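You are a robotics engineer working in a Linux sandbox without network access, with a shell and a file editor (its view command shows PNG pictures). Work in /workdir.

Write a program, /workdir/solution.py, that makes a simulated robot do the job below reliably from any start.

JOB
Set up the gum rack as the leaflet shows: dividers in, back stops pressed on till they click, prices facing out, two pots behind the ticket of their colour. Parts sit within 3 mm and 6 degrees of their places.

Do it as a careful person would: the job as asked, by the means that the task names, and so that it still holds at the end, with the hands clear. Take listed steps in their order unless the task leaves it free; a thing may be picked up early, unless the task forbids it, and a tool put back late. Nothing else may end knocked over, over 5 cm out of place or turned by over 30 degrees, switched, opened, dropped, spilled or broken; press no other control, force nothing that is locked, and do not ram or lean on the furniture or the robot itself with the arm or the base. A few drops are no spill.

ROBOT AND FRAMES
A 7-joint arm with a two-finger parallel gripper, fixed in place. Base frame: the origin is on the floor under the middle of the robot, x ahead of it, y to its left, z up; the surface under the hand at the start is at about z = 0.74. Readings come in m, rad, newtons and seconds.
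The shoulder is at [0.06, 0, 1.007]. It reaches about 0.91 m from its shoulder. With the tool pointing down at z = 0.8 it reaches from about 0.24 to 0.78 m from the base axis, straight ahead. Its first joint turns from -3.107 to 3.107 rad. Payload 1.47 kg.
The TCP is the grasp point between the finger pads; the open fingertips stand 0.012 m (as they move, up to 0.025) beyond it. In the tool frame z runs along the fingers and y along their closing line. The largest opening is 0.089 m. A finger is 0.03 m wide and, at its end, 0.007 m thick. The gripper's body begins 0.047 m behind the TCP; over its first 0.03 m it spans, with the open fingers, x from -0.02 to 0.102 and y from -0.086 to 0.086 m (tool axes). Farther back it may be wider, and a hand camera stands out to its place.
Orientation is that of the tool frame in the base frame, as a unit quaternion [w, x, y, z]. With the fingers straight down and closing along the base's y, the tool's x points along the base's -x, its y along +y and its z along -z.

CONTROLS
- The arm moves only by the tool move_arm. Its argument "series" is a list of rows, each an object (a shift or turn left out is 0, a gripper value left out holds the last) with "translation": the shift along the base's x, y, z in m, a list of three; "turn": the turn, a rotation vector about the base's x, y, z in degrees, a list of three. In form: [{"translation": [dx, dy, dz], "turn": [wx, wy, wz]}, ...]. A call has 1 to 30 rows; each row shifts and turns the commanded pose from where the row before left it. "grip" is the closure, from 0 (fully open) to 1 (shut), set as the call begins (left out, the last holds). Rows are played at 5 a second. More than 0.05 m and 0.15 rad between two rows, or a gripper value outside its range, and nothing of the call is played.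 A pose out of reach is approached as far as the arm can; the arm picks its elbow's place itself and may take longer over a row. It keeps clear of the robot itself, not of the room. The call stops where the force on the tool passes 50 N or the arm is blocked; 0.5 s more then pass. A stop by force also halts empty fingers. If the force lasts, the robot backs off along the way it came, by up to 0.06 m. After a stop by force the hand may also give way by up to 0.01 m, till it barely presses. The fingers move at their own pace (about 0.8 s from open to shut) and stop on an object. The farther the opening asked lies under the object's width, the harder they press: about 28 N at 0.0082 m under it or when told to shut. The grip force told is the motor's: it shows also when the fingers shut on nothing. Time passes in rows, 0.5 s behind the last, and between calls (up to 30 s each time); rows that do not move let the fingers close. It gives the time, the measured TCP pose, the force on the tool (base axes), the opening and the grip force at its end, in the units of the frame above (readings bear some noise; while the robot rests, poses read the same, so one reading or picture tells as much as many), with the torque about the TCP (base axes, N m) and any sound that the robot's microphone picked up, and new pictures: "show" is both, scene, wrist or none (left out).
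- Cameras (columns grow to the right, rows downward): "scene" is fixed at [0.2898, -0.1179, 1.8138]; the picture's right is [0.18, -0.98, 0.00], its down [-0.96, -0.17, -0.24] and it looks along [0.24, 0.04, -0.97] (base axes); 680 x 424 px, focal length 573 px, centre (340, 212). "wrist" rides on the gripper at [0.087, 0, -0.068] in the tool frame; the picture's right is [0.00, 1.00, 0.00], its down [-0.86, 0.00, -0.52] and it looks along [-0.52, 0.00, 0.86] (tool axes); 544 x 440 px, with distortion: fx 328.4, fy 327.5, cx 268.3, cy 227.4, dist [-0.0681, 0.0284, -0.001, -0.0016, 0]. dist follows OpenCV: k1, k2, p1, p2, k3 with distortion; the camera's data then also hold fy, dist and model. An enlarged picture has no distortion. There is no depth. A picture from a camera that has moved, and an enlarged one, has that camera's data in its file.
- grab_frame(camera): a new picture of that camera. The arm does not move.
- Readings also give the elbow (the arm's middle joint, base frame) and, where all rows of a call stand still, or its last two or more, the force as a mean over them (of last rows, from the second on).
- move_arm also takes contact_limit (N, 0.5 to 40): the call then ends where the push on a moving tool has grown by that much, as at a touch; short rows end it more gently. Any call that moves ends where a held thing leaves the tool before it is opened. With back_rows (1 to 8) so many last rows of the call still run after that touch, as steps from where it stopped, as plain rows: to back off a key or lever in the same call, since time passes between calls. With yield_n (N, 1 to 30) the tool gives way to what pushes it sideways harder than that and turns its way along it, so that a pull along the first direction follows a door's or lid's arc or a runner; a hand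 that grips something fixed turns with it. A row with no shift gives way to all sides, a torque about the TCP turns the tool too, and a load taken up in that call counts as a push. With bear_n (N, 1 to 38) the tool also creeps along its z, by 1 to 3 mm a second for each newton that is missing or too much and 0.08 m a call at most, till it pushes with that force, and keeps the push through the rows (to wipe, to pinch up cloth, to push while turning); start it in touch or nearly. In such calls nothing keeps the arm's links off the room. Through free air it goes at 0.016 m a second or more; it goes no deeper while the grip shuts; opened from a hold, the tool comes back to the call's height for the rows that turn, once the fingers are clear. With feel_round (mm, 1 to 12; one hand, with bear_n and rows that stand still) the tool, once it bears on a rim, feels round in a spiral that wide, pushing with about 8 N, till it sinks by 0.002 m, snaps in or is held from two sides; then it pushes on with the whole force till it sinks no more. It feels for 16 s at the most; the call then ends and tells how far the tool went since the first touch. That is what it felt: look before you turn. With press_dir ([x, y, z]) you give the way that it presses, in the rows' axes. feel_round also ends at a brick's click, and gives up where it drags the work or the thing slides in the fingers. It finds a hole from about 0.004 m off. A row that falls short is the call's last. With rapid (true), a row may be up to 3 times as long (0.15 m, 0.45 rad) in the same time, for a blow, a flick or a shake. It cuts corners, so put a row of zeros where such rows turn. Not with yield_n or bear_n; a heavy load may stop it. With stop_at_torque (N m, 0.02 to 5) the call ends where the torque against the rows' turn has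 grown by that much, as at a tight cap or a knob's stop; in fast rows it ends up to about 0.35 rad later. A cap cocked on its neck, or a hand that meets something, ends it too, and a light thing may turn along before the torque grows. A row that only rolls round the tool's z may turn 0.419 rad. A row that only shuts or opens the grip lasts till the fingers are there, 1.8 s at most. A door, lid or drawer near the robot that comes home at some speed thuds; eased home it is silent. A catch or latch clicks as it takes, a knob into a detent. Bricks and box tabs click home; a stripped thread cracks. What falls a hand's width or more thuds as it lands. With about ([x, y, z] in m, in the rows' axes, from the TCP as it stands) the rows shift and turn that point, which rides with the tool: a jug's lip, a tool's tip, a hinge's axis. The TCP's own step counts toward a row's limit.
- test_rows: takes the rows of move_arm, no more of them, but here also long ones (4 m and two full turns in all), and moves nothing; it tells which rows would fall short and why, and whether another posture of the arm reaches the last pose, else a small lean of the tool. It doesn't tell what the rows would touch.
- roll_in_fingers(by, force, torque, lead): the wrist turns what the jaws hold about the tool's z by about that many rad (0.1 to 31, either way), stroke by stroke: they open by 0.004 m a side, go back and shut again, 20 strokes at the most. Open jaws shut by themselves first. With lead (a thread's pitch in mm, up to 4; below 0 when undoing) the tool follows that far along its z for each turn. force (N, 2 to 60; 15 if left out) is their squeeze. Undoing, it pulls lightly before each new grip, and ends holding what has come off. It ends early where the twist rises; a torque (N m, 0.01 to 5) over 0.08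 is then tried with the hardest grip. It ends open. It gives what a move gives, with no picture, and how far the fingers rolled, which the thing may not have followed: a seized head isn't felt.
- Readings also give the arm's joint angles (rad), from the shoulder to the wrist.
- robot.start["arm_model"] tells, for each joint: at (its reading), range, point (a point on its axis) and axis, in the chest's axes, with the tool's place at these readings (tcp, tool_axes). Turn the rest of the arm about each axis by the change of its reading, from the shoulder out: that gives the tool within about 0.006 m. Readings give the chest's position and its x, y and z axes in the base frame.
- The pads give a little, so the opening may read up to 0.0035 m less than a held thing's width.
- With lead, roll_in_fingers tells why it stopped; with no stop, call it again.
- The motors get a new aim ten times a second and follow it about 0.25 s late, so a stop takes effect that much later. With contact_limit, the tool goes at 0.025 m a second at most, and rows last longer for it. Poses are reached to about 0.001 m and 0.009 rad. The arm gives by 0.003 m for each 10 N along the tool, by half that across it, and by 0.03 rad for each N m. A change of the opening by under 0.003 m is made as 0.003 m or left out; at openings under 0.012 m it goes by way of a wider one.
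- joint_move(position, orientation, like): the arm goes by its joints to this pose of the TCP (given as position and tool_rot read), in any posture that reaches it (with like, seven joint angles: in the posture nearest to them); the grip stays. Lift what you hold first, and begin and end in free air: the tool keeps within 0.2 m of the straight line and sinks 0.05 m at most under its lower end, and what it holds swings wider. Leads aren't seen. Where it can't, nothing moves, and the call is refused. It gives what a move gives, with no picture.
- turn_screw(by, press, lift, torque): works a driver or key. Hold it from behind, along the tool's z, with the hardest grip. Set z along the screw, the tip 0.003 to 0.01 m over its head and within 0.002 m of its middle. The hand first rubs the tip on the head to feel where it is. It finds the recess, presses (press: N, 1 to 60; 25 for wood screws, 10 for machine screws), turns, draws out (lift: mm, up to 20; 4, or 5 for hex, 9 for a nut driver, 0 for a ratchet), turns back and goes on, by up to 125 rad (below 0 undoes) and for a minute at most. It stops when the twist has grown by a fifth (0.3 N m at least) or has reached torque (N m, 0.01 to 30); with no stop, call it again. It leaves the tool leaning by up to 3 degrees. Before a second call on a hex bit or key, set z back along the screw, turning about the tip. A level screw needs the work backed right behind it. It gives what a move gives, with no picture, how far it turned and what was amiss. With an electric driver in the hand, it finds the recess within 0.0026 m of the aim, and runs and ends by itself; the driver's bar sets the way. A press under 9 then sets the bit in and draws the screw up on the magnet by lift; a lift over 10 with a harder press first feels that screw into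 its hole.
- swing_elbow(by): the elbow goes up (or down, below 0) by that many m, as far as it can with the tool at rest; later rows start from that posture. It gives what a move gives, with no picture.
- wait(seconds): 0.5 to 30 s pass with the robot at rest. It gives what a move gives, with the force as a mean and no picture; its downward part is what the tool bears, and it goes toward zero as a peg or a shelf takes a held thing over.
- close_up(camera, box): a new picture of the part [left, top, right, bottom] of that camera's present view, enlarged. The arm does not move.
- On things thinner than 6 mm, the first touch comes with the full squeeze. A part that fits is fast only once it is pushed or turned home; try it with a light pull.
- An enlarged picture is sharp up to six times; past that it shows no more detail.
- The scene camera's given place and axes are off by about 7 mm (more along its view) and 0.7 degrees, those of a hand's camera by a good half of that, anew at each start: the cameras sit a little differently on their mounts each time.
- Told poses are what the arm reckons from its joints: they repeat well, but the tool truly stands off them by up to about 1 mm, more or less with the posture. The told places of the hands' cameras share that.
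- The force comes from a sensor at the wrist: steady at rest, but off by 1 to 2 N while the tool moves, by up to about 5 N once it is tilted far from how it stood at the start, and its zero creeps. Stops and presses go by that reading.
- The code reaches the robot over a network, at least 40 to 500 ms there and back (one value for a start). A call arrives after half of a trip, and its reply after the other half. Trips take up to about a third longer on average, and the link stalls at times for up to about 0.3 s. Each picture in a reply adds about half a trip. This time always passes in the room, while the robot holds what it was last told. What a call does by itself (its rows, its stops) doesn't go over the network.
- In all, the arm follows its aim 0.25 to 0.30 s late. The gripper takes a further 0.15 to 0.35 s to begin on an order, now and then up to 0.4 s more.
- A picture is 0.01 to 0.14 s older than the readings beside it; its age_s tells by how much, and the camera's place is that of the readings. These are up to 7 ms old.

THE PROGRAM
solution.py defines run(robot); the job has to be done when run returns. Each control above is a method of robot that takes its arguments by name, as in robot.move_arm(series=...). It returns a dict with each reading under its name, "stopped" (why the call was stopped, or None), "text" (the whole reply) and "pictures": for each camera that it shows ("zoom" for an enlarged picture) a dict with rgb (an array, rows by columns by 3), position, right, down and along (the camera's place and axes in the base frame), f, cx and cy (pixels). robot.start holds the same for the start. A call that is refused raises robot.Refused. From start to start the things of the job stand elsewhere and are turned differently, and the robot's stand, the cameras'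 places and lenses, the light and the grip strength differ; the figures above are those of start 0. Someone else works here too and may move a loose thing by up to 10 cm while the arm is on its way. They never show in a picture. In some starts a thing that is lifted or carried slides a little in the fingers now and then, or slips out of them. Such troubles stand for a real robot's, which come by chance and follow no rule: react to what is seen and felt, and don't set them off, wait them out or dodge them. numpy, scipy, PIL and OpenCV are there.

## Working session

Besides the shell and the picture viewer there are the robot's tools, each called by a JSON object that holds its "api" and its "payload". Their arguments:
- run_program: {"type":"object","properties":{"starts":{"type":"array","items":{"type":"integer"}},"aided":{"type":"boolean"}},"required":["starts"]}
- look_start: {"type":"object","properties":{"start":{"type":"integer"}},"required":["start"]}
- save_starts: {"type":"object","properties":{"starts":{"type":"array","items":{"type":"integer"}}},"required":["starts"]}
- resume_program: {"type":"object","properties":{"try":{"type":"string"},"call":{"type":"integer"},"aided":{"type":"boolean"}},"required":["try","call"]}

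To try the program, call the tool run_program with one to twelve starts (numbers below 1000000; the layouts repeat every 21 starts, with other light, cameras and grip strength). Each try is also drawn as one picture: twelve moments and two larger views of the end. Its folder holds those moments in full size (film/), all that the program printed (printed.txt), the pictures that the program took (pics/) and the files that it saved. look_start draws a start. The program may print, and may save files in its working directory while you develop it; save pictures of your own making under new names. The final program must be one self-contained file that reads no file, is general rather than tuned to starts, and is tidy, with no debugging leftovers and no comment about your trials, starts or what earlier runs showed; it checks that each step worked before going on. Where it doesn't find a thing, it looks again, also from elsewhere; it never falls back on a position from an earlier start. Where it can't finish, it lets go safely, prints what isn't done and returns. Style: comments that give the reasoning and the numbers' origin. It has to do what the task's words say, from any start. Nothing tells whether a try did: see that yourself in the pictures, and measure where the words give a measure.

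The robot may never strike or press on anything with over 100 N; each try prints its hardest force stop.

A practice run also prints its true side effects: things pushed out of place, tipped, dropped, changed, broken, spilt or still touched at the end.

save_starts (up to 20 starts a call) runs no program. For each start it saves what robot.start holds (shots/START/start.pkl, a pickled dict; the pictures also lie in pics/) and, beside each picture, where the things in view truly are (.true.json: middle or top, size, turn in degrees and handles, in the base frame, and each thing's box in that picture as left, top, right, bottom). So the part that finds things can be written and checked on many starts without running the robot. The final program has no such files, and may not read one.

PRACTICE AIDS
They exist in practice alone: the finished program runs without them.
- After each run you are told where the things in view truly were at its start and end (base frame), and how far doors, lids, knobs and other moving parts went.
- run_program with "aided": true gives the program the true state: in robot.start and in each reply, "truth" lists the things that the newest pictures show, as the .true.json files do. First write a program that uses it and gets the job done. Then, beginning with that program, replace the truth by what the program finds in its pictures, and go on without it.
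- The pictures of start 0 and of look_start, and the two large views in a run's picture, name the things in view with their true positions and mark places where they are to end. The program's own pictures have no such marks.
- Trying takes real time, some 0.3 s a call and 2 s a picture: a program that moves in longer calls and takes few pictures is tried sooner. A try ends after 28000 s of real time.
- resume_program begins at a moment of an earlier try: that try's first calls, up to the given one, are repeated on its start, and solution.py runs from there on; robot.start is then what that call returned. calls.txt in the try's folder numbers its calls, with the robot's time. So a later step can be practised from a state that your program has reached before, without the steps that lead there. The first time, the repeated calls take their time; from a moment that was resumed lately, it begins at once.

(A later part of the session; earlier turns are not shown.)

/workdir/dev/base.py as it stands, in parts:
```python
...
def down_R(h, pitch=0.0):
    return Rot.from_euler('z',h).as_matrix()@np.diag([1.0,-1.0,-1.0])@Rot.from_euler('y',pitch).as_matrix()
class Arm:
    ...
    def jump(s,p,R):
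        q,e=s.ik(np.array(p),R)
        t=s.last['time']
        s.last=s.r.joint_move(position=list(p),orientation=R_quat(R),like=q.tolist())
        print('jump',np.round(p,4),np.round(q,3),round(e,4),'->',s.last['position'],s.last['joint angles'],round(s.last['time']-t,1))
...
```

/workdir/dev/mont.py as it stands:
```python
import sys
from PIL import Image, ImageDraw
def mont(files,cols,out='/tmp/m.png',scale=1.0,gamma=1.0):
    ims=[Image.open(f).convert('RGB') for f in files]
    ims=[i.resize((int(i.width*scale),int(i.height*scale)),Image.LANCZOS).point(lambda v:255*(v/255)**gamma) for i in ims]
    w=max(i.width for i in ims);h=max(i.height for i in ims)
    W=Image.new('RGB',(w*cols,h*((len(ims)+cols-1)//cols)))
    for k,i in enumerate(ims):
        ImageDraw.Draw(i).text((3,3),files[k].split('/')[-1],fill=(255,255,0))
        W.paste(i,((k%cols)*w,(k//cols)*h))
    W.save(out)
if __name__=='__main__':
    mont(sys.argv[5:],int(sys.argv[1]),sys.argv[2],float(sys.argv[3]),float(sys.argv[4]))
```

{"api": "run_program", "payload": {"starts": [3]}}

```text
start 3: the program ran to its end; ended at 126 s after 76 calls; force stops 0; side effects: none; picture: runs/005_start3/film.png
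truly, at the start (base frame, m): lane deck middle [0.536, 0.022, 0.752], turned 171.0 degrees; lane divider middle [0.611, 0.273, 0.772], turned -87.0 degrees; lane divider middle [0.613, 0.239, 0.772], turned -87.0 degrees; lane divider middle [0.615, 0.205, 0.772], turned -87.0 degrees; lane divider middle [0.616, 0.171, 0.772], turned -87.0 degrees; mint price ticket middle [0.637, 0.374, 0.774], turned -94.0 degrees; mint gum pot middle [0.641, -0.403, 0.78], turned -22.0 degrees; mint gum pot middle [0.482, -0.14, 0.78], turned -34.0 degrees; peach price ticket middle [0.685, 0.371, 0.774], turned -94.0 degrees; peach gum pot middle [0.682, -0.184, 0.78], turned 2.0 degrees; peach gum pot middle [0.411, -0.269, 0.78], turned -33.0 degrees; blueberry price ticket middle [0.589, 0.377, 0.774], turned -94.0 degrees; blueberry gum pot middle [0.674, -0.305, 0.78], turned 53.0 degrees; blueberry gum pot middle [0.576, -0.224, 0.78], turned 32.0 degrees; back stop middle [0.496, 0.528, 0.771], turned -98.0 degrees; back stop middle [0.705, 0.492, 0.771], turned -103.0 degrees
truly, at the end (base frame, m): lane deck middle [0.536, 0.022, 0.752], turned 171.0 degrees; lane divider middle [0.611, 0.273, 0.772], turned -87.0 degrees; lane divider middle [0.613, 0.239, 0.772], turned -87.0 degrees; lane divider middle [0.615, 0.205, 0.772], turned -87.0 degrees; lane divider middle [0.616, 0.171, 0.772], turned -87.0 degrees; mint price ticket middle [0.637, 0.374, 0.774], turned -94.0 degrees; mint gum pot middle [0.641, -0.403, 0.78], turned -22.0 degrees; mint gum pot middle [0.482, -0.14, 0.78], turned -34.0 degrees; peach price ticket middle [0.685, 0.371, 0.774], turned -94.0 degrees; peach gum pot middle [0.682, -0.184, 0.78], turned 2.0 degrees; peach gum pot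 middle [0.411, -0.269, 0.78], turned -33.0 degrees; blueberry price ticket middle [0.589, 0.377, 0.774], turned -94.0 degrees; blueberry gum pot middle [0.674, -0.305, 0.78], turned 53.0 degrees; blueberry gum pot middle [0.576, -0.224, 0.78], turned 32.0 degrees; back stop middle [0.496, 0.528, 0.771], turned -98.0 degrees; back stop middle [0.705, 0.492, 0.771], turned -103.0 degrees
 0.993, 0.063] 92.2
go [0.52 0.03 0.93] err [ 0.  -0.4  0.1] [-0.004  0.     0.004] [0.255, 0.012, -0.192, 2.138, 0.007, 0.991, 0.063] 93.5
go [0.52 0.03 0.93] err [ 0.  -0.4  0.1] [-0.004  0.     0.004] [0.255, 0.012, -0.192, 2.138, 0.007, 0.991, 0.063] 94.9
go [0.54 0.06 0.91] err [ 0.4  0.5 -0.6] [ 0.006  0.    -0.004] [0.283, 0.112, -0.161, 2.08, 0.016, 0.951, 0.108] 96.2
go [0.54 0.06 0.91] err [0.4 0.1 0.5] [ 0.006  0.    -0.004] [0.283, 0.11, -0.161, 2.079, 0.016, 0.955, 0.108] 97.6
go [0.54 0.06 0.91] err [-1.2 -0.1 -0.6] [-0.004  0.     0.004] [0.281, 0.106, -0.162, 2.087, 0.026, 0.948, 0.108] 99.0
go [0.54 0.06 0.91] err [ 0.1 -0.3  0.3] [-0.004  0.     0.004] [0.279, 0.108, -0.162, 2.082, 0.026, 0.951, 0.108] 100.3
go [0.54 0.06 0.91] err [ 0.1 -0.1  0.4] [ 0.006  0.    -0.006] [0.283, 0.11, -0.161, 2.08, 0.016, 0.953, 0.108] 101.6
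go [0.56 0.09 0.89] err [ 0.3  0.6 -0.3] [-0.004  0.     0.006] [0.379, 0.216, -0.211, 2.011, 0.061, 0.92, 0.14] 103.0
go [0.56 0.09 0.89] err [ 0.1 -0.3 -0.2] [-0.004  0.002 -0.004] [0.375, 0.215, -0.211, 2.012, 0.061, 0.918, 0.129] 104.3
go [0.56 0.09 0.89] err [ 0.   0.2 -0.3] [ 0.006  0.    -0.004] [0.38, 0.216, -0.211, 2.009, 0.051, 0.922, 0.14] 105.7
go [0.56 0.09 0.89] err [-0.1 -0.1  0.7] [-0.004  0.002  0.006] [0.377, 0.213, -0.211, 2.011, 0.059, 0.922, 0.138] 107.0
go [0.56 0.09 0.89] err [ 0.   0.1 -0.1] [ 0.006  0.    -0.004] [0.38, 0.216, -0.211, 2.009, 0.051, 0.922, 0.14] 108.4
[0.0002, 0, 0] [0.5599, 0.0901, 0.8899] [0.003, 1.0, 0.002, 0.0] [-0.2, -0.2, 0.0]
[0.0002, 0, 0] [0.56, 0.0901, 0.8899] [0.003, 1.0, 0.002, 0.0] [-0.2, -0.2, -0.1]
[-0.0002, 0, 0] [0.56, 0.0901, 0.8899] [0.003, 1.0, 0.002, 0.0] [-0.2, 0.0, -0.1]
[0, 0.0003, 0] [0.56, 0.0901, 0.8899] [0.003, 1.0, 0.002, 0.0] [-0.2, -0.2, 0.1]
[0, 0.0003, 0] [0.5601, 0.0911, 0.8898] [0.003, 1.0, 0.002, 0.0] [-0.2, -0.1, 0.0]
[0, -0.0003, 0] [0.56, 0.09, 0.8896] [0.003, 1.0, 0.002, 0.0] [-0.3, -0.1, -0.1]
[0, -0.0003, 0] [0.56, 0.09, 0.8895] [0.003, 1.0, 0.002, 0.0] [-0.1, 0.1, -0.1]
[0, 0, -0.002] [0.5601, 0.0901, 0.8876] [0.003, 1.0, 0.002, 0.0] [-0.4, -0.1, 0.2]
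[0, 0, -0.002] [0.5602, 0.0899, 0.8856] [0.003, 1.0, 0.002, 0.0] [-0.3, -0.2, 0.0]
[0, 0, -0.002] [0.56, 0.09, 0.884] [0.003, 1.0, 0.002, 0.0] [-0.3, 0.0, 0.1]
[0, 0, 0.002] [0.5602, 0.09, 0.8857] [0.003, 1.0, 0.002, 0.0] [-0.4, 0.1, 0.1]
[0, 0, 0] [0.5602, 0.0899, 0.8856] [0.003, 1.0, 0.002, 0.0] [-0.4, 0.0, 0.1]
[0, 0, 0] [0.5602, 0.09, 0.8856] [0.003, 1.0, 0.002, 0.0] [-0.5, 0.1, 0.1]
```

```bash
cd /workdir; R=$(ls -d runs/* | tail -1); echo $R; head -24 $R/printed.txt; python3 dev/mont.py 4 /tmp/m.png 0.9 0.8 $R/my_tick[0134].png $R/my_div[02].png $R/my_pot?.png;  python3 dev/mont.py 3 /tmp/l.png 1 0.7 $R/my_leaf*.png $R/my_grip0.5.png $R/my_grip0.75.png $R/my_grip1.png
```

```text
runs/005_start3
tr [0.5  0.   1.05] err [-1.2  1.  -0.6] [ 0.    -0.006 -0.006] [-0.201, -0.136, 0.188, 1.95, 0.026, 1.33, -0.023] 5.5
tr [0.562 0.022 0.939] err [-0.5  0.   0.7] [-0.0025  0.0077  0.0058] [-0.171, 0.016, 0.218, 2.157, -0.016, 0.787, 0.061] 7.2
tr [0.54  0.048 0.939] err [ 0.6  0.1 -0.5] [-0.0014  0.0035 -0.0004] [-0.182, 0.049, 0.215, 2.086, 0.195, 0.981, -1.489] 11.1
tr [ 0.532 -0.004  0.939] err [-0.4 -0.8 -1.1] [0.0018 0.0024 0.0019] [-0.187, 0.065, 0.257, 2.053, -0.215, 1.075, 1.906] 17.4
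tr [0.513 0.035 0.939] err [-1.1  2.2 -1.1] [-0.0033 -0.0008 -0.0013] [-0.058, 0.087, 0.098, 2.0, 0.093, 1.203, -2.62] 26.3
tr [0.663 0.374 0.896] err [-0.2 -1.2  0.6] [ 0.    -0.006  0.004] [0.557, 1.155, -0.019, 0.449, 0.021, 1.543, 0.552] 32.1
tr [0.637 0.348 0.896] err [ 1.  -0.3  1. ] [ 0.0028  0.     -0.0057] [0.686, 0.826, -0.257, 1.058, 0.194, 1.283, 2.019] 35.8
tr [0.637 0.4   0.896] err [0.7 0.  1.5] [0.0042 0.0014 0.0057] [0.517, 1.031, 0.248, 0.689, -0.218, 1.44, -0.89] 41.7
tr [0.611 0.376 0.896] err [0.9 0.4 0.8] [0.0021 0.0039 0.0022] [0.307, 0.833, 0.508, 1.114, -0.389, 1.285, -2.29] 45.2
tr [0.539 0.381 0.867] err [ 0.9 -0.2 -1. ] [ 0.0005 -0.0053 -0.0047] [0.353, 0.478, 0.431, 1.82, -0.672, 0.742, -1.888] 47.9
tr [0.611 0.262 0.921] err [-0.9  0.8  0.7] [ 0.0001 -0.0028  0.0015] [0.234, 0.527, 0.276, 1.473, -0.148, 1.164, -1.087] 52.6
tr [0.655 0.222 0.921] err [-0.9 -0.5 -1. ] [ 0.0021 -0.0019  0.0024] [0.361, 0.609, -0.005, 1.326, 0.002, 1.208, 0.307] 56.3
tr [0.608 0.309 0.898] err [ 0.6 -0.2  0. ] [-0.0005 -0.0057 -0.0041] [0.52, 0.815, 0.18, 1.054, -0.414, 1.499, -0.894] 60.4
tr [ 0.503 -0.104  0.926] err [ 0.4 -0.5  0.5] [-0.002   0.0035  0.0027] [-0.143, -0.003, -0.087, 2.166, 0.002, 0.977, -1.278] 64.0
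tr [ 0.417 -0.096  0.91 ] err [ 0.5  0.4 -1.1] [0.0015 0.0062 0.    ] [-0.03, -0.433, -0.202, 2.705, -0.304, 0.632, -2.548] 67.9
tr [ 0.677 -0.102  0.943] err [0.5 0.3 0.1] [-0.0029 -0.006   0.0026] [0.023, 0.29, -0.18, 1.908, -0.073, 0.529, -2.875] 70.7
tr [0.64  0.077 1.049] err [-0.1  0.1  0.8] [ 0.0064  0.0027 -0.0038] [0.274, 0.077, -0.075, 1.85, -0.297, 0.853, -2.442] 73.6
tr [0.5  0.   0.95] err [ 0.  -0.3 -2. ] [0.006 0.    0.006] [0.229, -0.079, -0.222, 2.183, -0.026, 1.035, 0.024] 79.7
0 0.0888 [0.5001, -0.0002, 0.9481] 81.0
0.5 0.0448 [0.5001, -0.0002, 0.9481] 83.3
0.75 0.022 [0.5001, -0.0002, 0.9481] 85.4
1 0.0 [0.5001, -0.0002, 0.9481] 87.8
time: 87.8
position: [0.5001, -0.0002, 0.9481]
```

View /tmp/m.png

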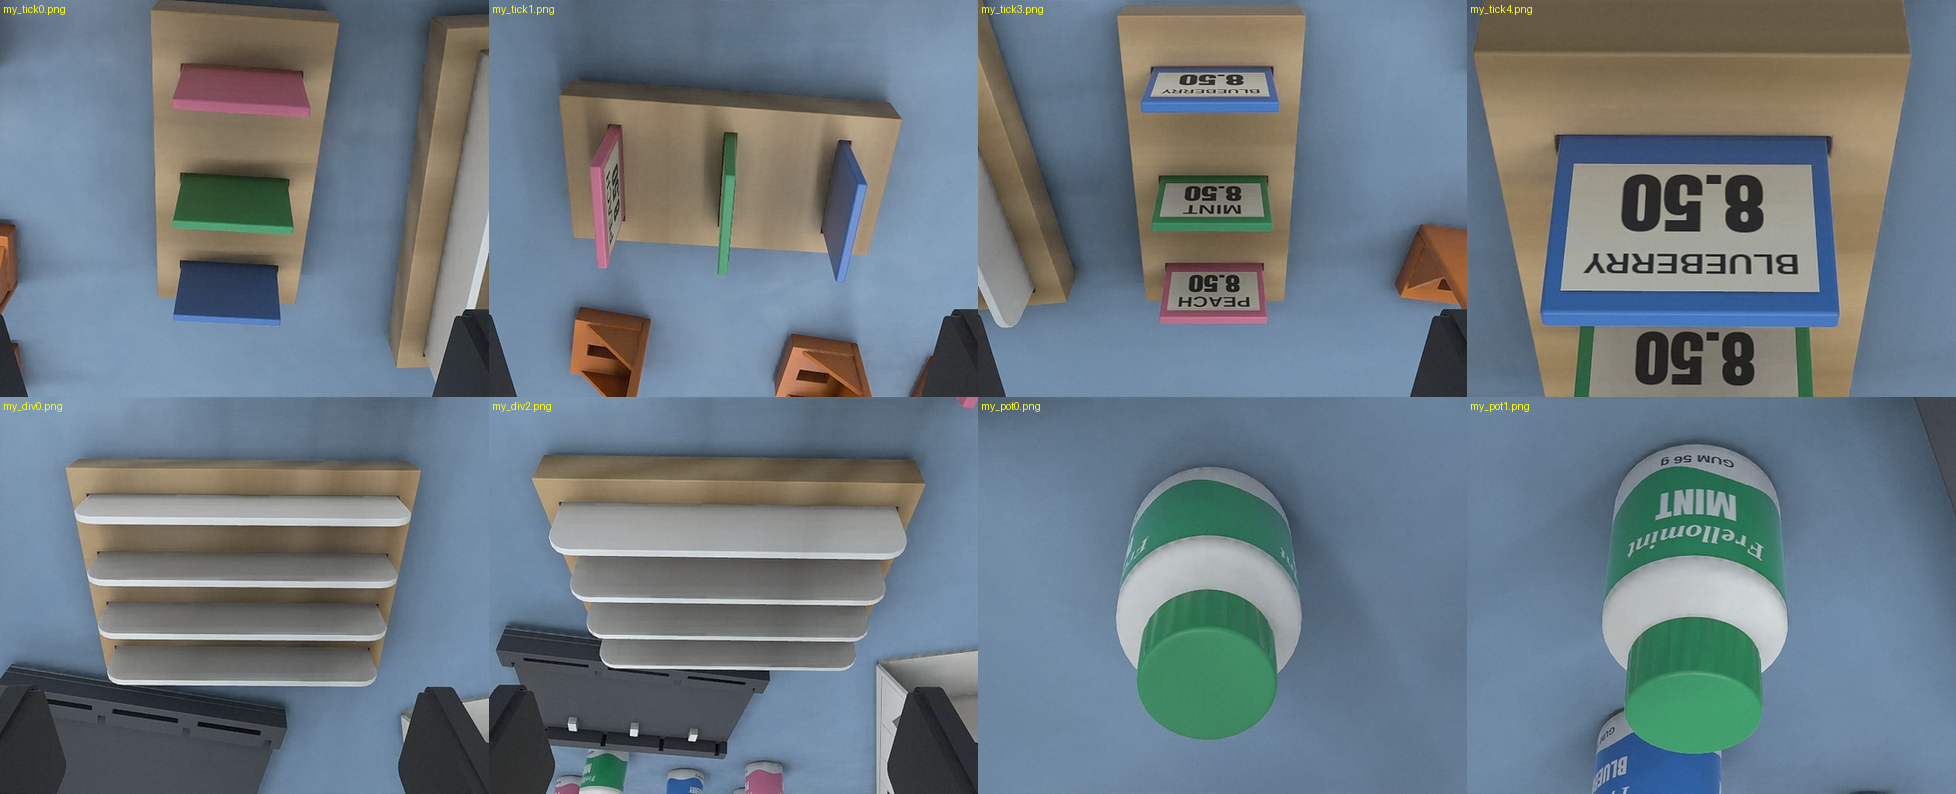

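View /tmp/l.png

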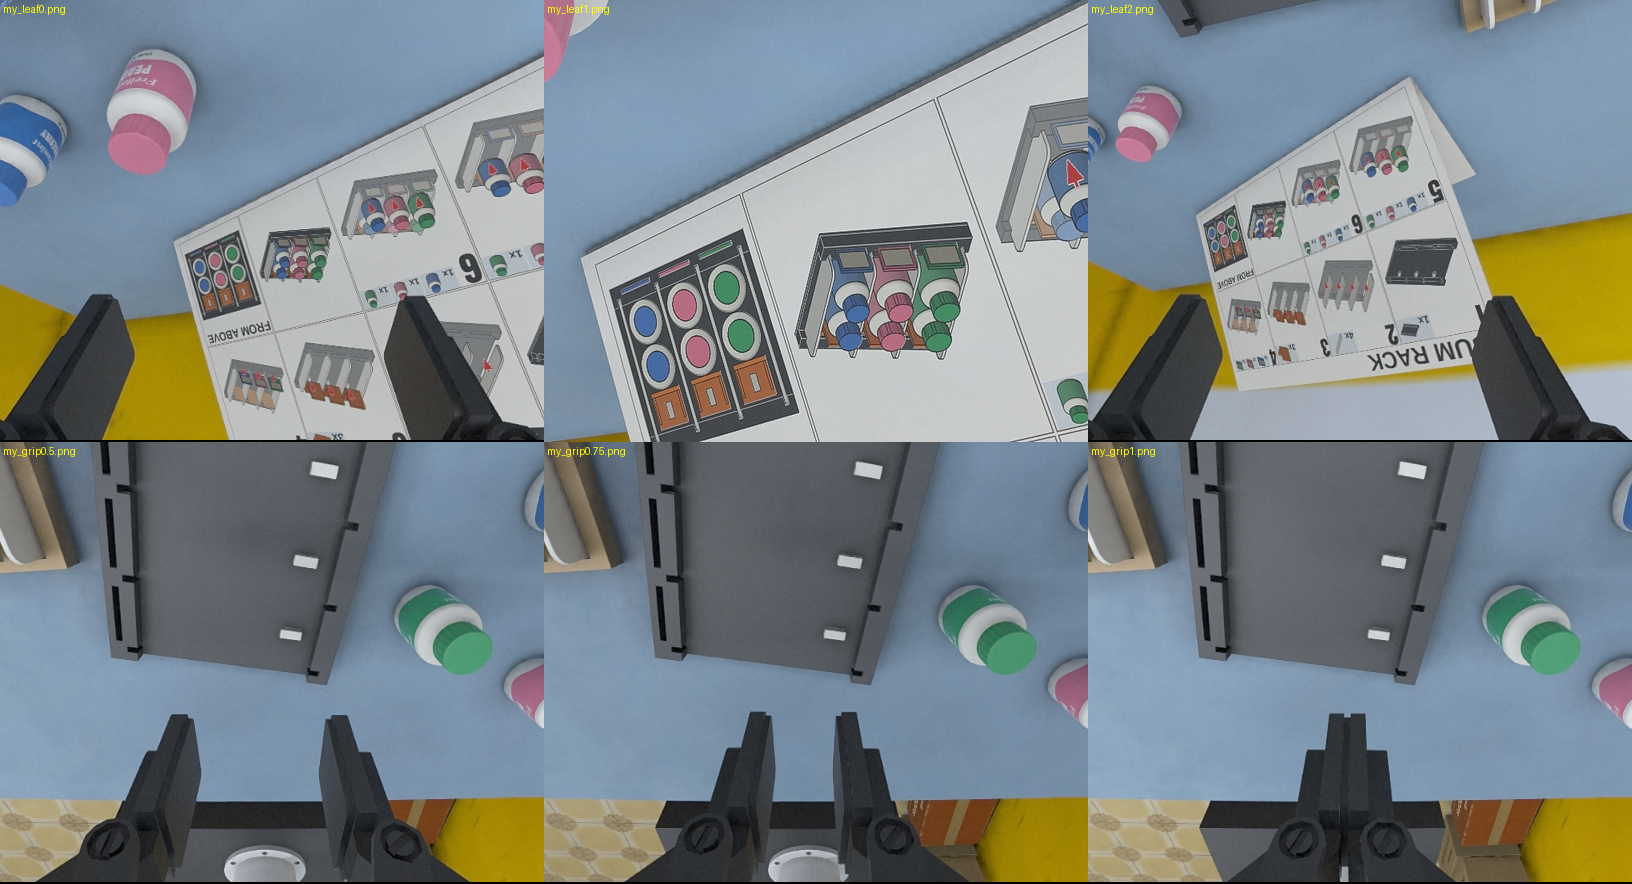

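```bash
cd /workdir; sed -n 25,42p runs/005_start3/printed.txt
```

```text
tool_rot: [0.003, 1.0, -0.002, -0.001]
contact_force: [-0.1, -0.2, 0.2]
mean force: [-0.18, -0.15, 0.11]
ft_torque: [0.03, -0.01, 0.01]
gripper_width: 0.0
grip_force: 22.4
joint angles: [0.229, -0.077, -0.222, 2.182, -0.026, 1.037, 0.024]
elbow: [0.0899, -0.0049, 1.3031]
joints allow a turn about the tool's z of: [2.967, -2.967]
chest position: [-0.0001, 0.0001, 1.0069]
chest axes: [[1.0, 0.0, 0.0], [0.0, 1.0, 0.0], [0.0, 0.0, 1.0]] dict_keys(['stopped', 'text', 'time', 'position', 'tool_rot', 'contact_force', 'mean force', 'ft_torque', 'gripper_width', 'grip_force', 'joint angles', 'elbow', "joints allow a turn about the tool's z of", 'chest position', 'chest axes', 'pictures'])
go [0.52 0.03 0.93] err [-0.2  0.4  0.1] [-0.004  0.    -0.004] [0.255, 0.01, -0.192, 2.14, 0.007, 0.991, 0.056] 89.5
go [0.52 0.03 0.93] err [ 0.  -0.1  0. ] [-0.004  0.     0.004] [0.255, 0.012, -0.192, 2.138, 0.007, 0.991, 0.063] 90.8
go [0.52 0.03 0.93] err [ 0.1 -0.1  0. ] [ 0.006  0.    -0.006] [0.257, 0.012, -0.19, 2.136, -0.003, 0.993, 0.063] 92.2
go [0.52 0.03 0.93] err [ 0.  -0.4  0.1] [-0.004  0.     0.004] [0.255, 0.012, -0.192, 2.138, 0.007, 0.991, 0.063] 93.5
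go [0.52 0.03 0.93] err [ 0.  -0.4  0.1] [-0.004  0.     0.004] [0.255, 0.012, -0.192, 2.138, 0.007, 0.991, 0.063] 94.9
go [0.54 0.06 0.91] err [ 0.4  0.5 -0.6] [ 0.006  0.    -0.004] [0.283, 0.112, -0.161, 2.08, 0.016, 0.951, 0.108] 96.2
go [0.54 0.06 0.91] err [0.4 0.1 0.5] [ 0.006  0.    -0.004] [0.283, 0.11, -0.161, 2.079, 0.016, 0.955, 0.108] 97.6
```

```bash
cd /workdir && cat dev/base.py > solution.py; cat >> solution.py <<'EOF'
def run(robot):
    a=Arm(robot); L=[]
    a.jump([0.55,0.05,0.9],down_R(0.5))
    def st(tag,d=[0,0,0],w=[0,0,0],n=1):
        r=robot.move_arm(series=[{'translation':[x/n for x in d],'turn':[np.degrees(x)/n for x in w]}]*n+[{}]); 
        L.append((tag,d,w,r['position'],r['tool_rot'],r['joint angles']))
    st('0')
    for s in [1]*12+[-1]*14+[1]*6+[0]*2: st('rz',w=[0,0,0.0015*s])
    for s in [1]*12+[-1]*14+[1]*6: st('y',d=[0,0.0002*s,0])
    for s in [1]*10+[-1]*12+[1]*6: st('x',d=[0.0002*s,0,0])
    for s in [1]*8+[-1]*10+[1]*4: st('rx',w=[0.002*s,0,0])
    for s in [1,-1,1,-1]: st('big',d=[0,0.01*s,0],w=[0,0,0.05*s],n=2)
    for s in [-1]*6+[1]*6: st('z',d=[0,0,0.005*s],n=2)
    pickle.dump(L,open('L.pkl','wb'))
EOF
cat > dev/showL.py <<'EOF'
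import pickle,sys,numpy as np
from scipy.spatial.transform import Rotation as Rot
L=pickle.load(open(sys.argv[1],'rb'))
q=lambda q:Rot.from_quat([q[1],q[2],q[3],q[0]])
p0=np.array(L[0][3]);R0=q(L[0][4]);j0=np.array(L[0][5]);c=np.zeros(6)
for t,d,w,p,r,j in L:
    c+=np.r_[d,w]
    f=lambda v,n=1:' '.join(f'{x:.{n}f}' for x in v)
    k={'rz':5,'y':1,'x':0,'rx':3,'z':2}.get(t,1)
    print(t,f(c[k:k+1]*1e3),'|',f((p-p0)*1e3),'|',f((q(r)*R0.inv()).as_rotvec()*1e3,0),'|',f((j-j0)*1e3,0))
EOF
```

```text
(no output)
```

{"api": "run_program", "payload": {"starts": [3]}}

```text
start 3: the program ran to its end; ended at 161 s after 134 calls; force stops 0; side effects: none; picture: runs/006_start3/film.png
truly, at the start (base frame, m): lane deck middle [0.536, 0.022, 0.752], turned 171.0 degrees; lane divider middle [0.611, 0.273, 0.772], turned -87.0 degrees; lane divider middle [0.613, 0.239, 0.772], turned -87.0 degrees; lane divider middle [0.615, 0.205, 0.772], turned -87.0 degrees; lane divider middle [0.616, 0.171, 0.772], turned -87.0 degrees; mint price ticket middle [0.637, 0.374, 0.774], turned -94.0 degrees; mint gum pot middle [0.641, -0.403, 0.78], turned -22.0 degrees; mint gum pot middle [0.482, -0.14, 0.78], turned -34.0 degrees; peach price ticket middle [0.685, 0.371, 0.774], turned -94.0 degrees; peach gum pot middle [0.682, -0.184, 0.78], turned 2.0 degrees; peach gum pot middle [0.411, -0.269, 0.78], turned -33.0 degrees; blueberry price ticket middle [0.589, 0.377, 0.774], turned -94.0 degrees; blueberry gum pot middle [0.674, -0.305, 0.78], turned 53.0 degrees; blueberry gum pot middle [0.576, -0.224, 0.78], turned 32.0 degrees; back stop middle [0.496, 0.528, 0.771], turned -98.0 degrees; back stop middle [0.705, 0.492, 0.771], turned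 -103.0 degrees
truly, at the end (base frame, m): lane deck middle [0.536, 0.022, 0.752], turned 171.0 degrees; lane divider middle [0.611, 0.273, 0.772], turned -87.0 degrees; lane divider middle [0.613, 0.239, 0.772], turned -87.0 degrees; lane divider middle [0.615, 0.205, 0.772], turned -87.0 degrees; lane divider middle [0.616, 0.171, 0.772], turned -87.0 degrees; mint price ticket middle [0.637, 0.374, 0.774], turned -94.0 degrees; mint gum pot middle [0.641, -0.403, 0.78], turned -22.0 degrees; mint gum pot middle [0.482, -0.14, 0.78], turned -34.0 degrees; peach price ticket middle [0.685, 0.371, 0.774], turned -94.0 degrees; peach gum pot middle [0.682, -0.184, 0.78], turned 2.0 degrees; peach gum pot middle [0.411, -0.269, 0.78], turned -33.0 degrees; blueberry price ticket middle [0.589, 0.377, 0.774], turned -94.0 degrees; blueberry gum pot middle [0.674, -0.305, 0.78], turned 53.0 degrees; blueberry gum pot middle [0.576, -0.224, 0.78], turned 32.0 degrees; back stop middle [0.496, 0.528, 0.771], turned -98.0 degrees; back stop middle [0.705, 0.492, 0.771], turned -103.0 degrees
jump [0.55 0.05 0.9 ] [ 0.101  0.149  0.     2.061  0.     0.932 -0.399] 0.0001 -> [0.5503, 0.0503, 0.8997] [0.073, 0.152, 0.031, 2.058, -0.005, 0.934, -0.396] 3.8
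```

```bash
cd /workdir; R=$(ls -d runs/* | tail -1); python3 dev/showL.py $R/L.pkl
```

```text
0 0.0 | 0.0 0.0 0.0 | 0 0 0 | 0 0 0 0 0 0 0
rz 1.5 | 0.0 0.0 0.0 | 0 0 0 | 0 0 0 0 0 0 0
rz 3.0 | 0.0 0.0 0.0 | 0 0 0 | 0 0 0 0 0 0 0
rz 4.5 | 0.0 0.0 0.0 | 0 0 0 | 0 0 0 0 0 0 0
rz 6.0 | 0.0 0.0 0.0 | 0 0 0 | 0 0 0 0 0 0 0
rz 7.5 | 0.0 0.0 0.0 | 0 0 8 | 0 0 1 0 0 0 -9
rz 9.0 | 0.0 0.0 0.0 | 0 0 8 | 0 0 1 0 0 0 -9
rz 10.5 | 0.0 0.0 0.0 | 0 0 8 | 0 0 1 0 0 0 -9
rz 12.0 | 0.0 0.0 0.0 | 0 0 8 | 0 0 1 0 0 0 -9
rz 13.5 | 0.0 0.0 0.0 | 0 0 8 | 0 0 1 0 0 0 -9
rz 15.0 | 0.0 0.1 0.0 | 0 0 16 | 0 0 1 0 0 0 -18
rz 16.5 | -0.1 0.0 0.0 | 0 0 16 | 0 0 1 0 0 0 -18
rz 18.0 | -0.1 0.0 0.0 | 0 0 16 | 0 0 1 0 0 0 -18
rz 16.5 | 0.0 0.0 0.0 | 0 0 16 | 0 0 1 0 0 0 -18
rz 15.0 | -0.1 0.0 0.0 | 0 0 16 | 0 0 1 0 0 0 -18
rz 13.5 | -0.1 0.0 0.0 | 0 0 16 | 0 0 1 0 0 0 -18
rz 12.0 | -0.1 0.0 0.0 | 0 0 8 | 0 0 1 0 0 0 -9
rz 10.5 | -0.1 0.1 0.0 | 0 0 8 | 0 0 1 0 0 0 -9
rz 9.0 | 0.0 0.1 0.0 | 0 0 8 | 0 0 1 0 0 0 -9
rz 7.5 | 0.0 0.0 0.0 | 0 0 8 | 0 0 1 0 0 0 -9
rz 6.0 | 0.0 0.1 0.0 | 0 0 8 | 0 0 1 0 0 0 -9
rz 4.5 | -0.1 0.0 0.0 | 0 0 8 | 0 0 1 0 0 0 -9
rz 3.0 | -0.1 0.0 0.0 | 0 0 0 | 0 0 0 0 0 0 0
rz 1.5 | -0.1 0.1 0.0 | 0 0 0 | 0 0 0 0 0 0 0
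rz 0.0 | -0.1 0.1 0.0 | 0 0 0 | 0 0 0 0 0 0 0
rz -1.5 | -0.1 0.1 0.0 | 0 0 0 | 0 0 0 0 0 0 0
rz -3.0 | -0.1 0.1 0.0 | 0 0 0 | 0 0 0 0 0 0 0
rz -1.5 | -0.1 0.1 0.0 | 0 0 0 | 0 0 0 0 0 0 0
rz 0.0 | -0.1 0.1 0.0 | 0 0 0 | 0 0 0 0 0 0 0
rz 1.5 | -0.1 0.0 0.0 | 0 0 0 | 0 0 0 0 0 0 0
rz 3.0 | -0.1 0.0 0.0 | 0 0 0 | 0 0 0 0 0 0 0
rz 4.5 | 0.0 0.1 0.0 | 0 0 0 | 0 0 0 0 0 0 0
rz 6.0 | 0.0 0.1 0.0 | 0 0 0 | 0 0 0 0 0 0 0
rz 6.0 | 0.0 0.1 0.0 | 0 0 0 | 0 0 0 0 0 0 0
rz 6.0 | 0.0 0.1 0.0 | 0 0 0 | 0 0 0 0 0 0 0
y 0.2 | -0.1 0.1 0.0 | 0 0 0 | 0 0 0 0 0 0 0
y 0.4 | -0.1 0.1 0.0 | 0 0 0 | 0 0 0 0 0 0 0
y 0.6 | 0.1 0.5 -0.2 | 0 0 8 | 1 2 1 0 0 2 -5
y 0.8 | 0.1 0.4 -0.1 | 0 0 8 | 0 0 1 0 0 2 -5
y 1.0 | 0.1 0.4 -0.1 | 0 0 8 | 0 0 1 0 0 2 -5
y 1.2 | 0.1 0.4 -0.1 | 0 0 8 | 0 0 1 0 0 2 -5
y 1.4 | 0.1 1.9 -0.2 | 0 0 8 | 1 2 3 -1 0 2 -4
y 1.6 | 0.1 1.8 -0.2 | 0 0 8 | 1 2 3 -1 0 2 -4
y 1.8 | 0.1 1.8 -0.2 | 0 0 8 | 1 2 3 -1 0 2 -4
y 2.0 | 0.1 1.8 -0.2 | 0 0 8 | 1 2 3 -1 0 2 -4
y 2.2 | 0.1 1.8 -0.2 | 0 0 8 | 1 2 3 -1 0 2 -4
y 2.4 | 0.2 2.8 -0.1 | 0 0 8 | 3 2 3 -1 -2 2 -2
y 2.2 | 0.2 2.7 -0.1 | 0 0 8 | 3 2 3 -1 -2 2 -2
y 2.0 | 0.0 1.7 -0.2 | 0 0 8 | 1 2 3 -1 0 2 -4
y 1.8 | 0.0 1.7 -0.2 | 0 0 8 | 1 2 3 -1 0 2 -4
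y 1.6 | 0.0 1.7 -0.2 | 0 0 8 | 1 2 3 -1 0 2 -4
y 1.4 | 0.0 1.7 -0.2 | 0 0 8 | 1 2 3 -1 0 2 -4
y 1.2 | 0.0 1.7 -0.2 | 0 0 8 | 1 2 3 -1 0 2 -4
y 1.0 | 0.0 0.6 -0.2 | 0 0 8 | 0 0 1 0 0 0 -5
y 0.8 | 0.1 0.6 -0.2 | 0 0 8 | 0 0 1 0 0 0 -5
y 0.6 | 0.1 0.6 -0.2 | 0 0 8 | 0 0 1 0 0 0 -5
y 0.4 | 0.1 0.6 -0.2 | 0 0 8 | 0 0 1 0 0 0 -5
y 0.2 | 0.1 0.6 -0.2 | 0 0 8 | 0 0 1 0 0 0 -5
y 0.0 | -0.1 -0.5 -0.2 | 0 0 8 | 0 0 1 0 0 0 -7
y -0.2 | 0.0 -0.5 -0.2 | 0 0 8 | 0 0 1 0 0 0 -7
y -0.4 | 0.0 -0.5 -0.2 | 0 0 8 | 0 0 1 0 0 0 -7
y -0.2 | 0.0 -0.5 -0.2 | 0 0 8 | 0 0 1 0 0 0 -7
y 0.0 | 0.0 -0.5 -0.2 | 0 0 8 | 0 0 1 0 0 0 -7
y 0.2 | 0.0 -0.5 -0.2 | 0 0 8 | 0 0 1 0 0 0 -7
y 0.4 | 0.2 0.7 -0.1 | 0 0 8 | 1 2 1 0 0 0 -5
y 0.6 | 0.2 0.6 -0.1 | 0 0 8 | 0 0 1 0 0 0 -5
y 0.8 | 0.2 0.6 -0.1 | 0 0 8 | 0 0 1 0 0 0 -5
x 0.2 | 0.2 0.6 -0.1 | 0 0 8 | 0 0 1 0 0 0 -5
x 0.4 | 0.2 0.6 -0.1 | 0 0 8 | 0 0 1 0 0 0 -5
x 0.6 | 0.2 0.6 -0.1 | 0 0 8 | 0 0 1 0 0 0 -5
x 0.8 | 1.1 0.6 -0.1 | 0 0 8 | 0 4 1 -3 0 2 -5
x 1.0 | 1.1 0.6 -0.1 | 0 0 8 | 0 4 1 -3 0 2 -5
x 1.2 | 1.1 0.6 -0.1 | 0 0 8 | 0 4 1 -3 0 2 -5
x 1.4 | 1.1 0.6 -0.1 | 0 0 8 | 0 4 1 -3 0 2 -5
x 1.6 | 1.1 0.6 -0.1 | 0 0 8 | 0 4 1 -3 0 2 -5
x 1.8 | 2.0 0.8 -0.2 | 0 0 8 | 0 7 1 -8 0 2 -7
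x 2.0 | 2.0 0.8 -0.2 | 0 0 8 | 0 7 1 -8 0 2 -7
x 1.8 | 2.0 0.7 -0.2 | 0 0 8 | 0 7 1 -8 0 2 -7
x 1.6 | 2.0 0.8 -0.2 | 0 0 8 | 0 7 1 -8 0 2 -7
x 1.4 | 0.9 0.8 -0.2 | 0 0 8 | 0 4 1 -3 0 2 -5
x 1.2 | 1.0 0.8 -0.3 | 0 0 8 | 0 4 1 -3 0 2 -5
x 1.0 | 1.0 0.8 -0.2 | 0 0 8 | 0 4 1 -3 0 2 -5
x 0.8 | 1.0 0.8 -0.2 | 0 0 8 | 0 4 1 -3 0 2 -5
x 0.6 | 1.0 0.8 -0.2 | 0 0 8 | 0 4 1 -3 0 2 -5
x 0.4 | 0.0 0.9 -0.1 | 0 0 8 | 0 0 1 0 0 0 -5
x 0.2 | 0.1 0.9 -0.2 | 0 0 8 | 0 2 1 0 0 0 -5
x 0.0 | 0.1 0.9 -0.2 | 0 0 8 | 0 0 1 0 0 0 -5
x -0.2 | 0.1 0.9 -0.2 | 0 0 8 | 0 0 1 0 0 0 -5
x -0.4 | 0.1 0.9 -0.2 | 0 0 8 | 0 0 1 0 0 0 -5
x -0.2 | 0.1 0.9 -0.2 | 0 0 8 | 0 0 1 0 0 0 -5
x 0.0 | 0.1 0.9 -0.2 | 0 0 8 | 0 0 1 0 0 0 -5
x 0.2 | 0.1 0.9 -0.2 | 0 0 8 | 0 0 1 0 0 0 -5
x 0.4 | 0.1 0.9 -0.2 | 0 0 8 | 0 0 1 0 0 0 -5
x 0.6 | 0.1 0.9 -0.2 | 0 0 8 | 0 0 1 0 0 0 -5
x 0.8 | 0.9 0.8 -0.2 | 0 0 8 | 0 4 1 -3 0 2 -5
rx 2.0 | 0.9 0.8 -0.1 | 0 0 8 | 0 4 1 -3 0 2 -5
rx 4.0 | 0.9 0.8 -0.2 | 0 0 8 | 0 4 1 -3 0 2 -5
rx 6.0 | 0.8 0.6 -0.2 | 9 -2 8 | -4 2 1 -1 10 -2 -16
rx 8.0 | 0.9 0.7 -0.2 | 9 -2 8 | -4 4 1 -1 10 -2 -16
rx 10.0 | 0.9 0.7 -0.2 | 9 -2 8 | -4 4 1 -1 10 -2 -16
rx 12.0 | 0.8 0.7 -0.2 | 9 -2 8 | -4 4 1 -1 10 -2 -16
rx 14.0 | 0.9 0.7 -0.2 | 9 -2 8 | -4 4 1 -1 10 -2 -16
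rx 16.0 | 0.8 0.6 -0.2 | 19 -1 8 | -7 2 1 0 21 -3 -26
rx 14.0 | 0.8 0.6 -0.2 | 19 -1 8 | -7 2 1 0 21 -3 -26
rx 12.0 | 0.9 0.7 -0.2 | 9 -2 8 | -4 4 1 -1 8 -2 -16
rx 10.0 | 0.8 0.7 -0.2 | 9 -2 8 | -4 4 1 -1 10 -2 -16
rx 8.0 | 0.8 0.7 -0.2 | 9 -2 8 | -4 4 1 -1 10 -2 -16
rx 6.0 | 0.8 0.7 -0.2 | 9 -2 8 | -4 4 1 -1 10 -2 -16
rx 4.0 | 0.8 0.7 -0.2 | 9 -2 8 | -4 4 1 -1 10 -2 -16
rx 2.0 | 0.9 0.8 -0.2 | 0 0 8 | 0 4 1 -3 -2 2 -5
rx 0.0 | 0.9 0.8 -0.2 | 0 0 8 | 0 4 1 -3 0 2 -5
rx -2.0 | 0.9 0.8 -0.2 | 0 0 8 | 0 4 1 -3 0 2 -5
rx -4.0 | 0.9 0.8 -0.2 | 0 0 8 | 0 4 1 -3 0 2 -5
rx -2.0 | 0.9 0.8 -0.2 | 0 0 8 | 0 4 1 -3 0 2 -5
rx 0.0 | 0.9 0.8 -0.2 | 0 0 8 | 0 4 1 -3 0 2 -5
rx 2.0 | 0.9 0.8 -0.2 | 0 0 8 | 0 4 1 -3 0 2 -5
rx 4.0 | 0.9 0.8 -0.2 | 0 0 8 | 0 4 1 -3 0 2 -5
big 10.8 | 0.8 11.5 -0.1 | 0 0 54 | 10 7 14 -8 -4 3 -28
big 0.8 | 0.6 0.4 -0.4 | 0 0 6 | 0 4 1 -3 0 2 -5
big 10.8 | 0.6 10.9 -0.1 | 0 0 54 | 8 7 14 -6 -4 2 -30
big 0.8 | 0.8 0.8 -0.4 | 0 0 4 | 0 4 3 -3 0 2 -2
z -5.0 | 0.6 0.8 -4.8 | 0 0 4 | 0 11 3 2 -2 -10 -2
z -10.0 | 0.8 0.9 -9.4 | 0 0 4 | 0 18 3 7 -2 -23 -2
z -15.0 | 0.4 0.9 -14.3 | 0 0 4 | 0 23 3 16 -2 -37 -2
z -20.0 | 0.4 1.0 -20.4 | 0 0 4 | 0 33 3 21 -2 -52 0
z -25.0 | 0.7 1.1 -25.3 | 0 0 4 | 0 40 3 27 -4 -65 0
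z -30.0 | 0.4 1.1 -29.9 | 0 0 4 | 0 47 3 34 -4 -79 0
z -25.0 | 0.5 1.0 -24.7 | 0 0 4 | 0 38 3 28 -4 -65 0
z -20.0 | 0.6 0.9 -19.8 | 0 0 4 | 0 32 3 21 -2 -51 0
z -15.0 | 0.5 1.0 -15.0 | 0 0 4 | 0 23 3 18 -2 -38 0
z -10.0 | 0.9 1.1 -9.5 | 0 0 4 | 0 16 3 9 -2 -24 -2
z -5.0 | 0.3 0.8 -4.8 | 0 0 4 | 0 9 3 4 -2 -10 -2
z 0.0 | 0.8 0.9 0.2 | 0 0 4 | 0 4 3 -3 -2 2 -2
```

```bash
cd /workdir && cat > dev/ortho.py <<'EOF'
import pickle,sys,numpy as np,cv2
def proj(pic,P):
    d=P-pic['position']; z=d@pic['along']; x=d@pic['right']/z; y=d@pic['down']/z
    if pic.get('dist') is not None:
        k1,k2,p1,p2,k3=pic['dist']; r=x*x+y*y; s=1+k1*r+k2*r*r
        x,y=x*s+2*p1*x*y+p2*(r+2*x*x), y*s+p1*(r+2*y*y)+2*p2*x*y
    return np.stack([pic['f']*x+pic['cx'],pic.get('fy',pic['f'])*y+pic['cy']],-1)
def ortho(pic,o,u,v,ur,vr,s,grid=10,gamma=0.6):
    U,V=np.meshgrid(np.arange(ur[0],ur[1],1/s),np.arange(vr[1],vr[0],-1/s))
    P=np.array(o)+U[...,None]*1e-3*np.array(u)+V[...,None]*1e-3*np.array(v)
    uv=proj(pic,P).astype(np.float32)
    im=cv2.remap(pic['rgb'],uv[...,0],uv[...,1],cv2.INTER_CUBIC)
    im=(255*(im/255)**gamma).astype(np.uint8)[:,:,::-1].copy()
    for g in range(int(np.ceil(ur[0]/grid))*grid,int(ur[1]),grid):
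        x=int(round((g-ur[0])*s)); im[::6,x]=(0,255,255); cv2.putText(im,str(g),(x+1,10),0,0.35,(0,255,255))
    for g in range(int(np.ceil(vr[0]/grid))*grid,int(vr[1]),grid):
        y=min(int(round((vr[1]-g)*s)),len(im)-1); im[y,::6]=(0,255,255); cv2.putText(im,str(g),(1,y-1),0,0.35,(0,255,255))
    return im
if __name__=='__main__':
    S=pickle.load(open('runs/005_start3/S.pkl','rb'))
    a=np.radians(171);u=[np.cos(a),np.sin(a),0];v=[-np.sin(a),np.cos(a),0]
    cv2.imwrite('/tmp/m.png',np.hstack([ortho(S[k]['pic'],[.536,.022,.765],u,v,(-115,115),(-108,108),4) for k in('deck1z','deck2z')]))
    print(S['deck1z']['pic']['cx'],S['deck1z']['pic']['cy'],S['deck1z']['pic']['f'],S['deck1z']['pic'].keys())
EOF
python3 dev/ortho.py
```

```text
271.6 221.0 544.9 dict_keys(['position', 'right', 'down', 'along', 'f', 'cx', 'cy', 'age_s', 'rgb'])
```

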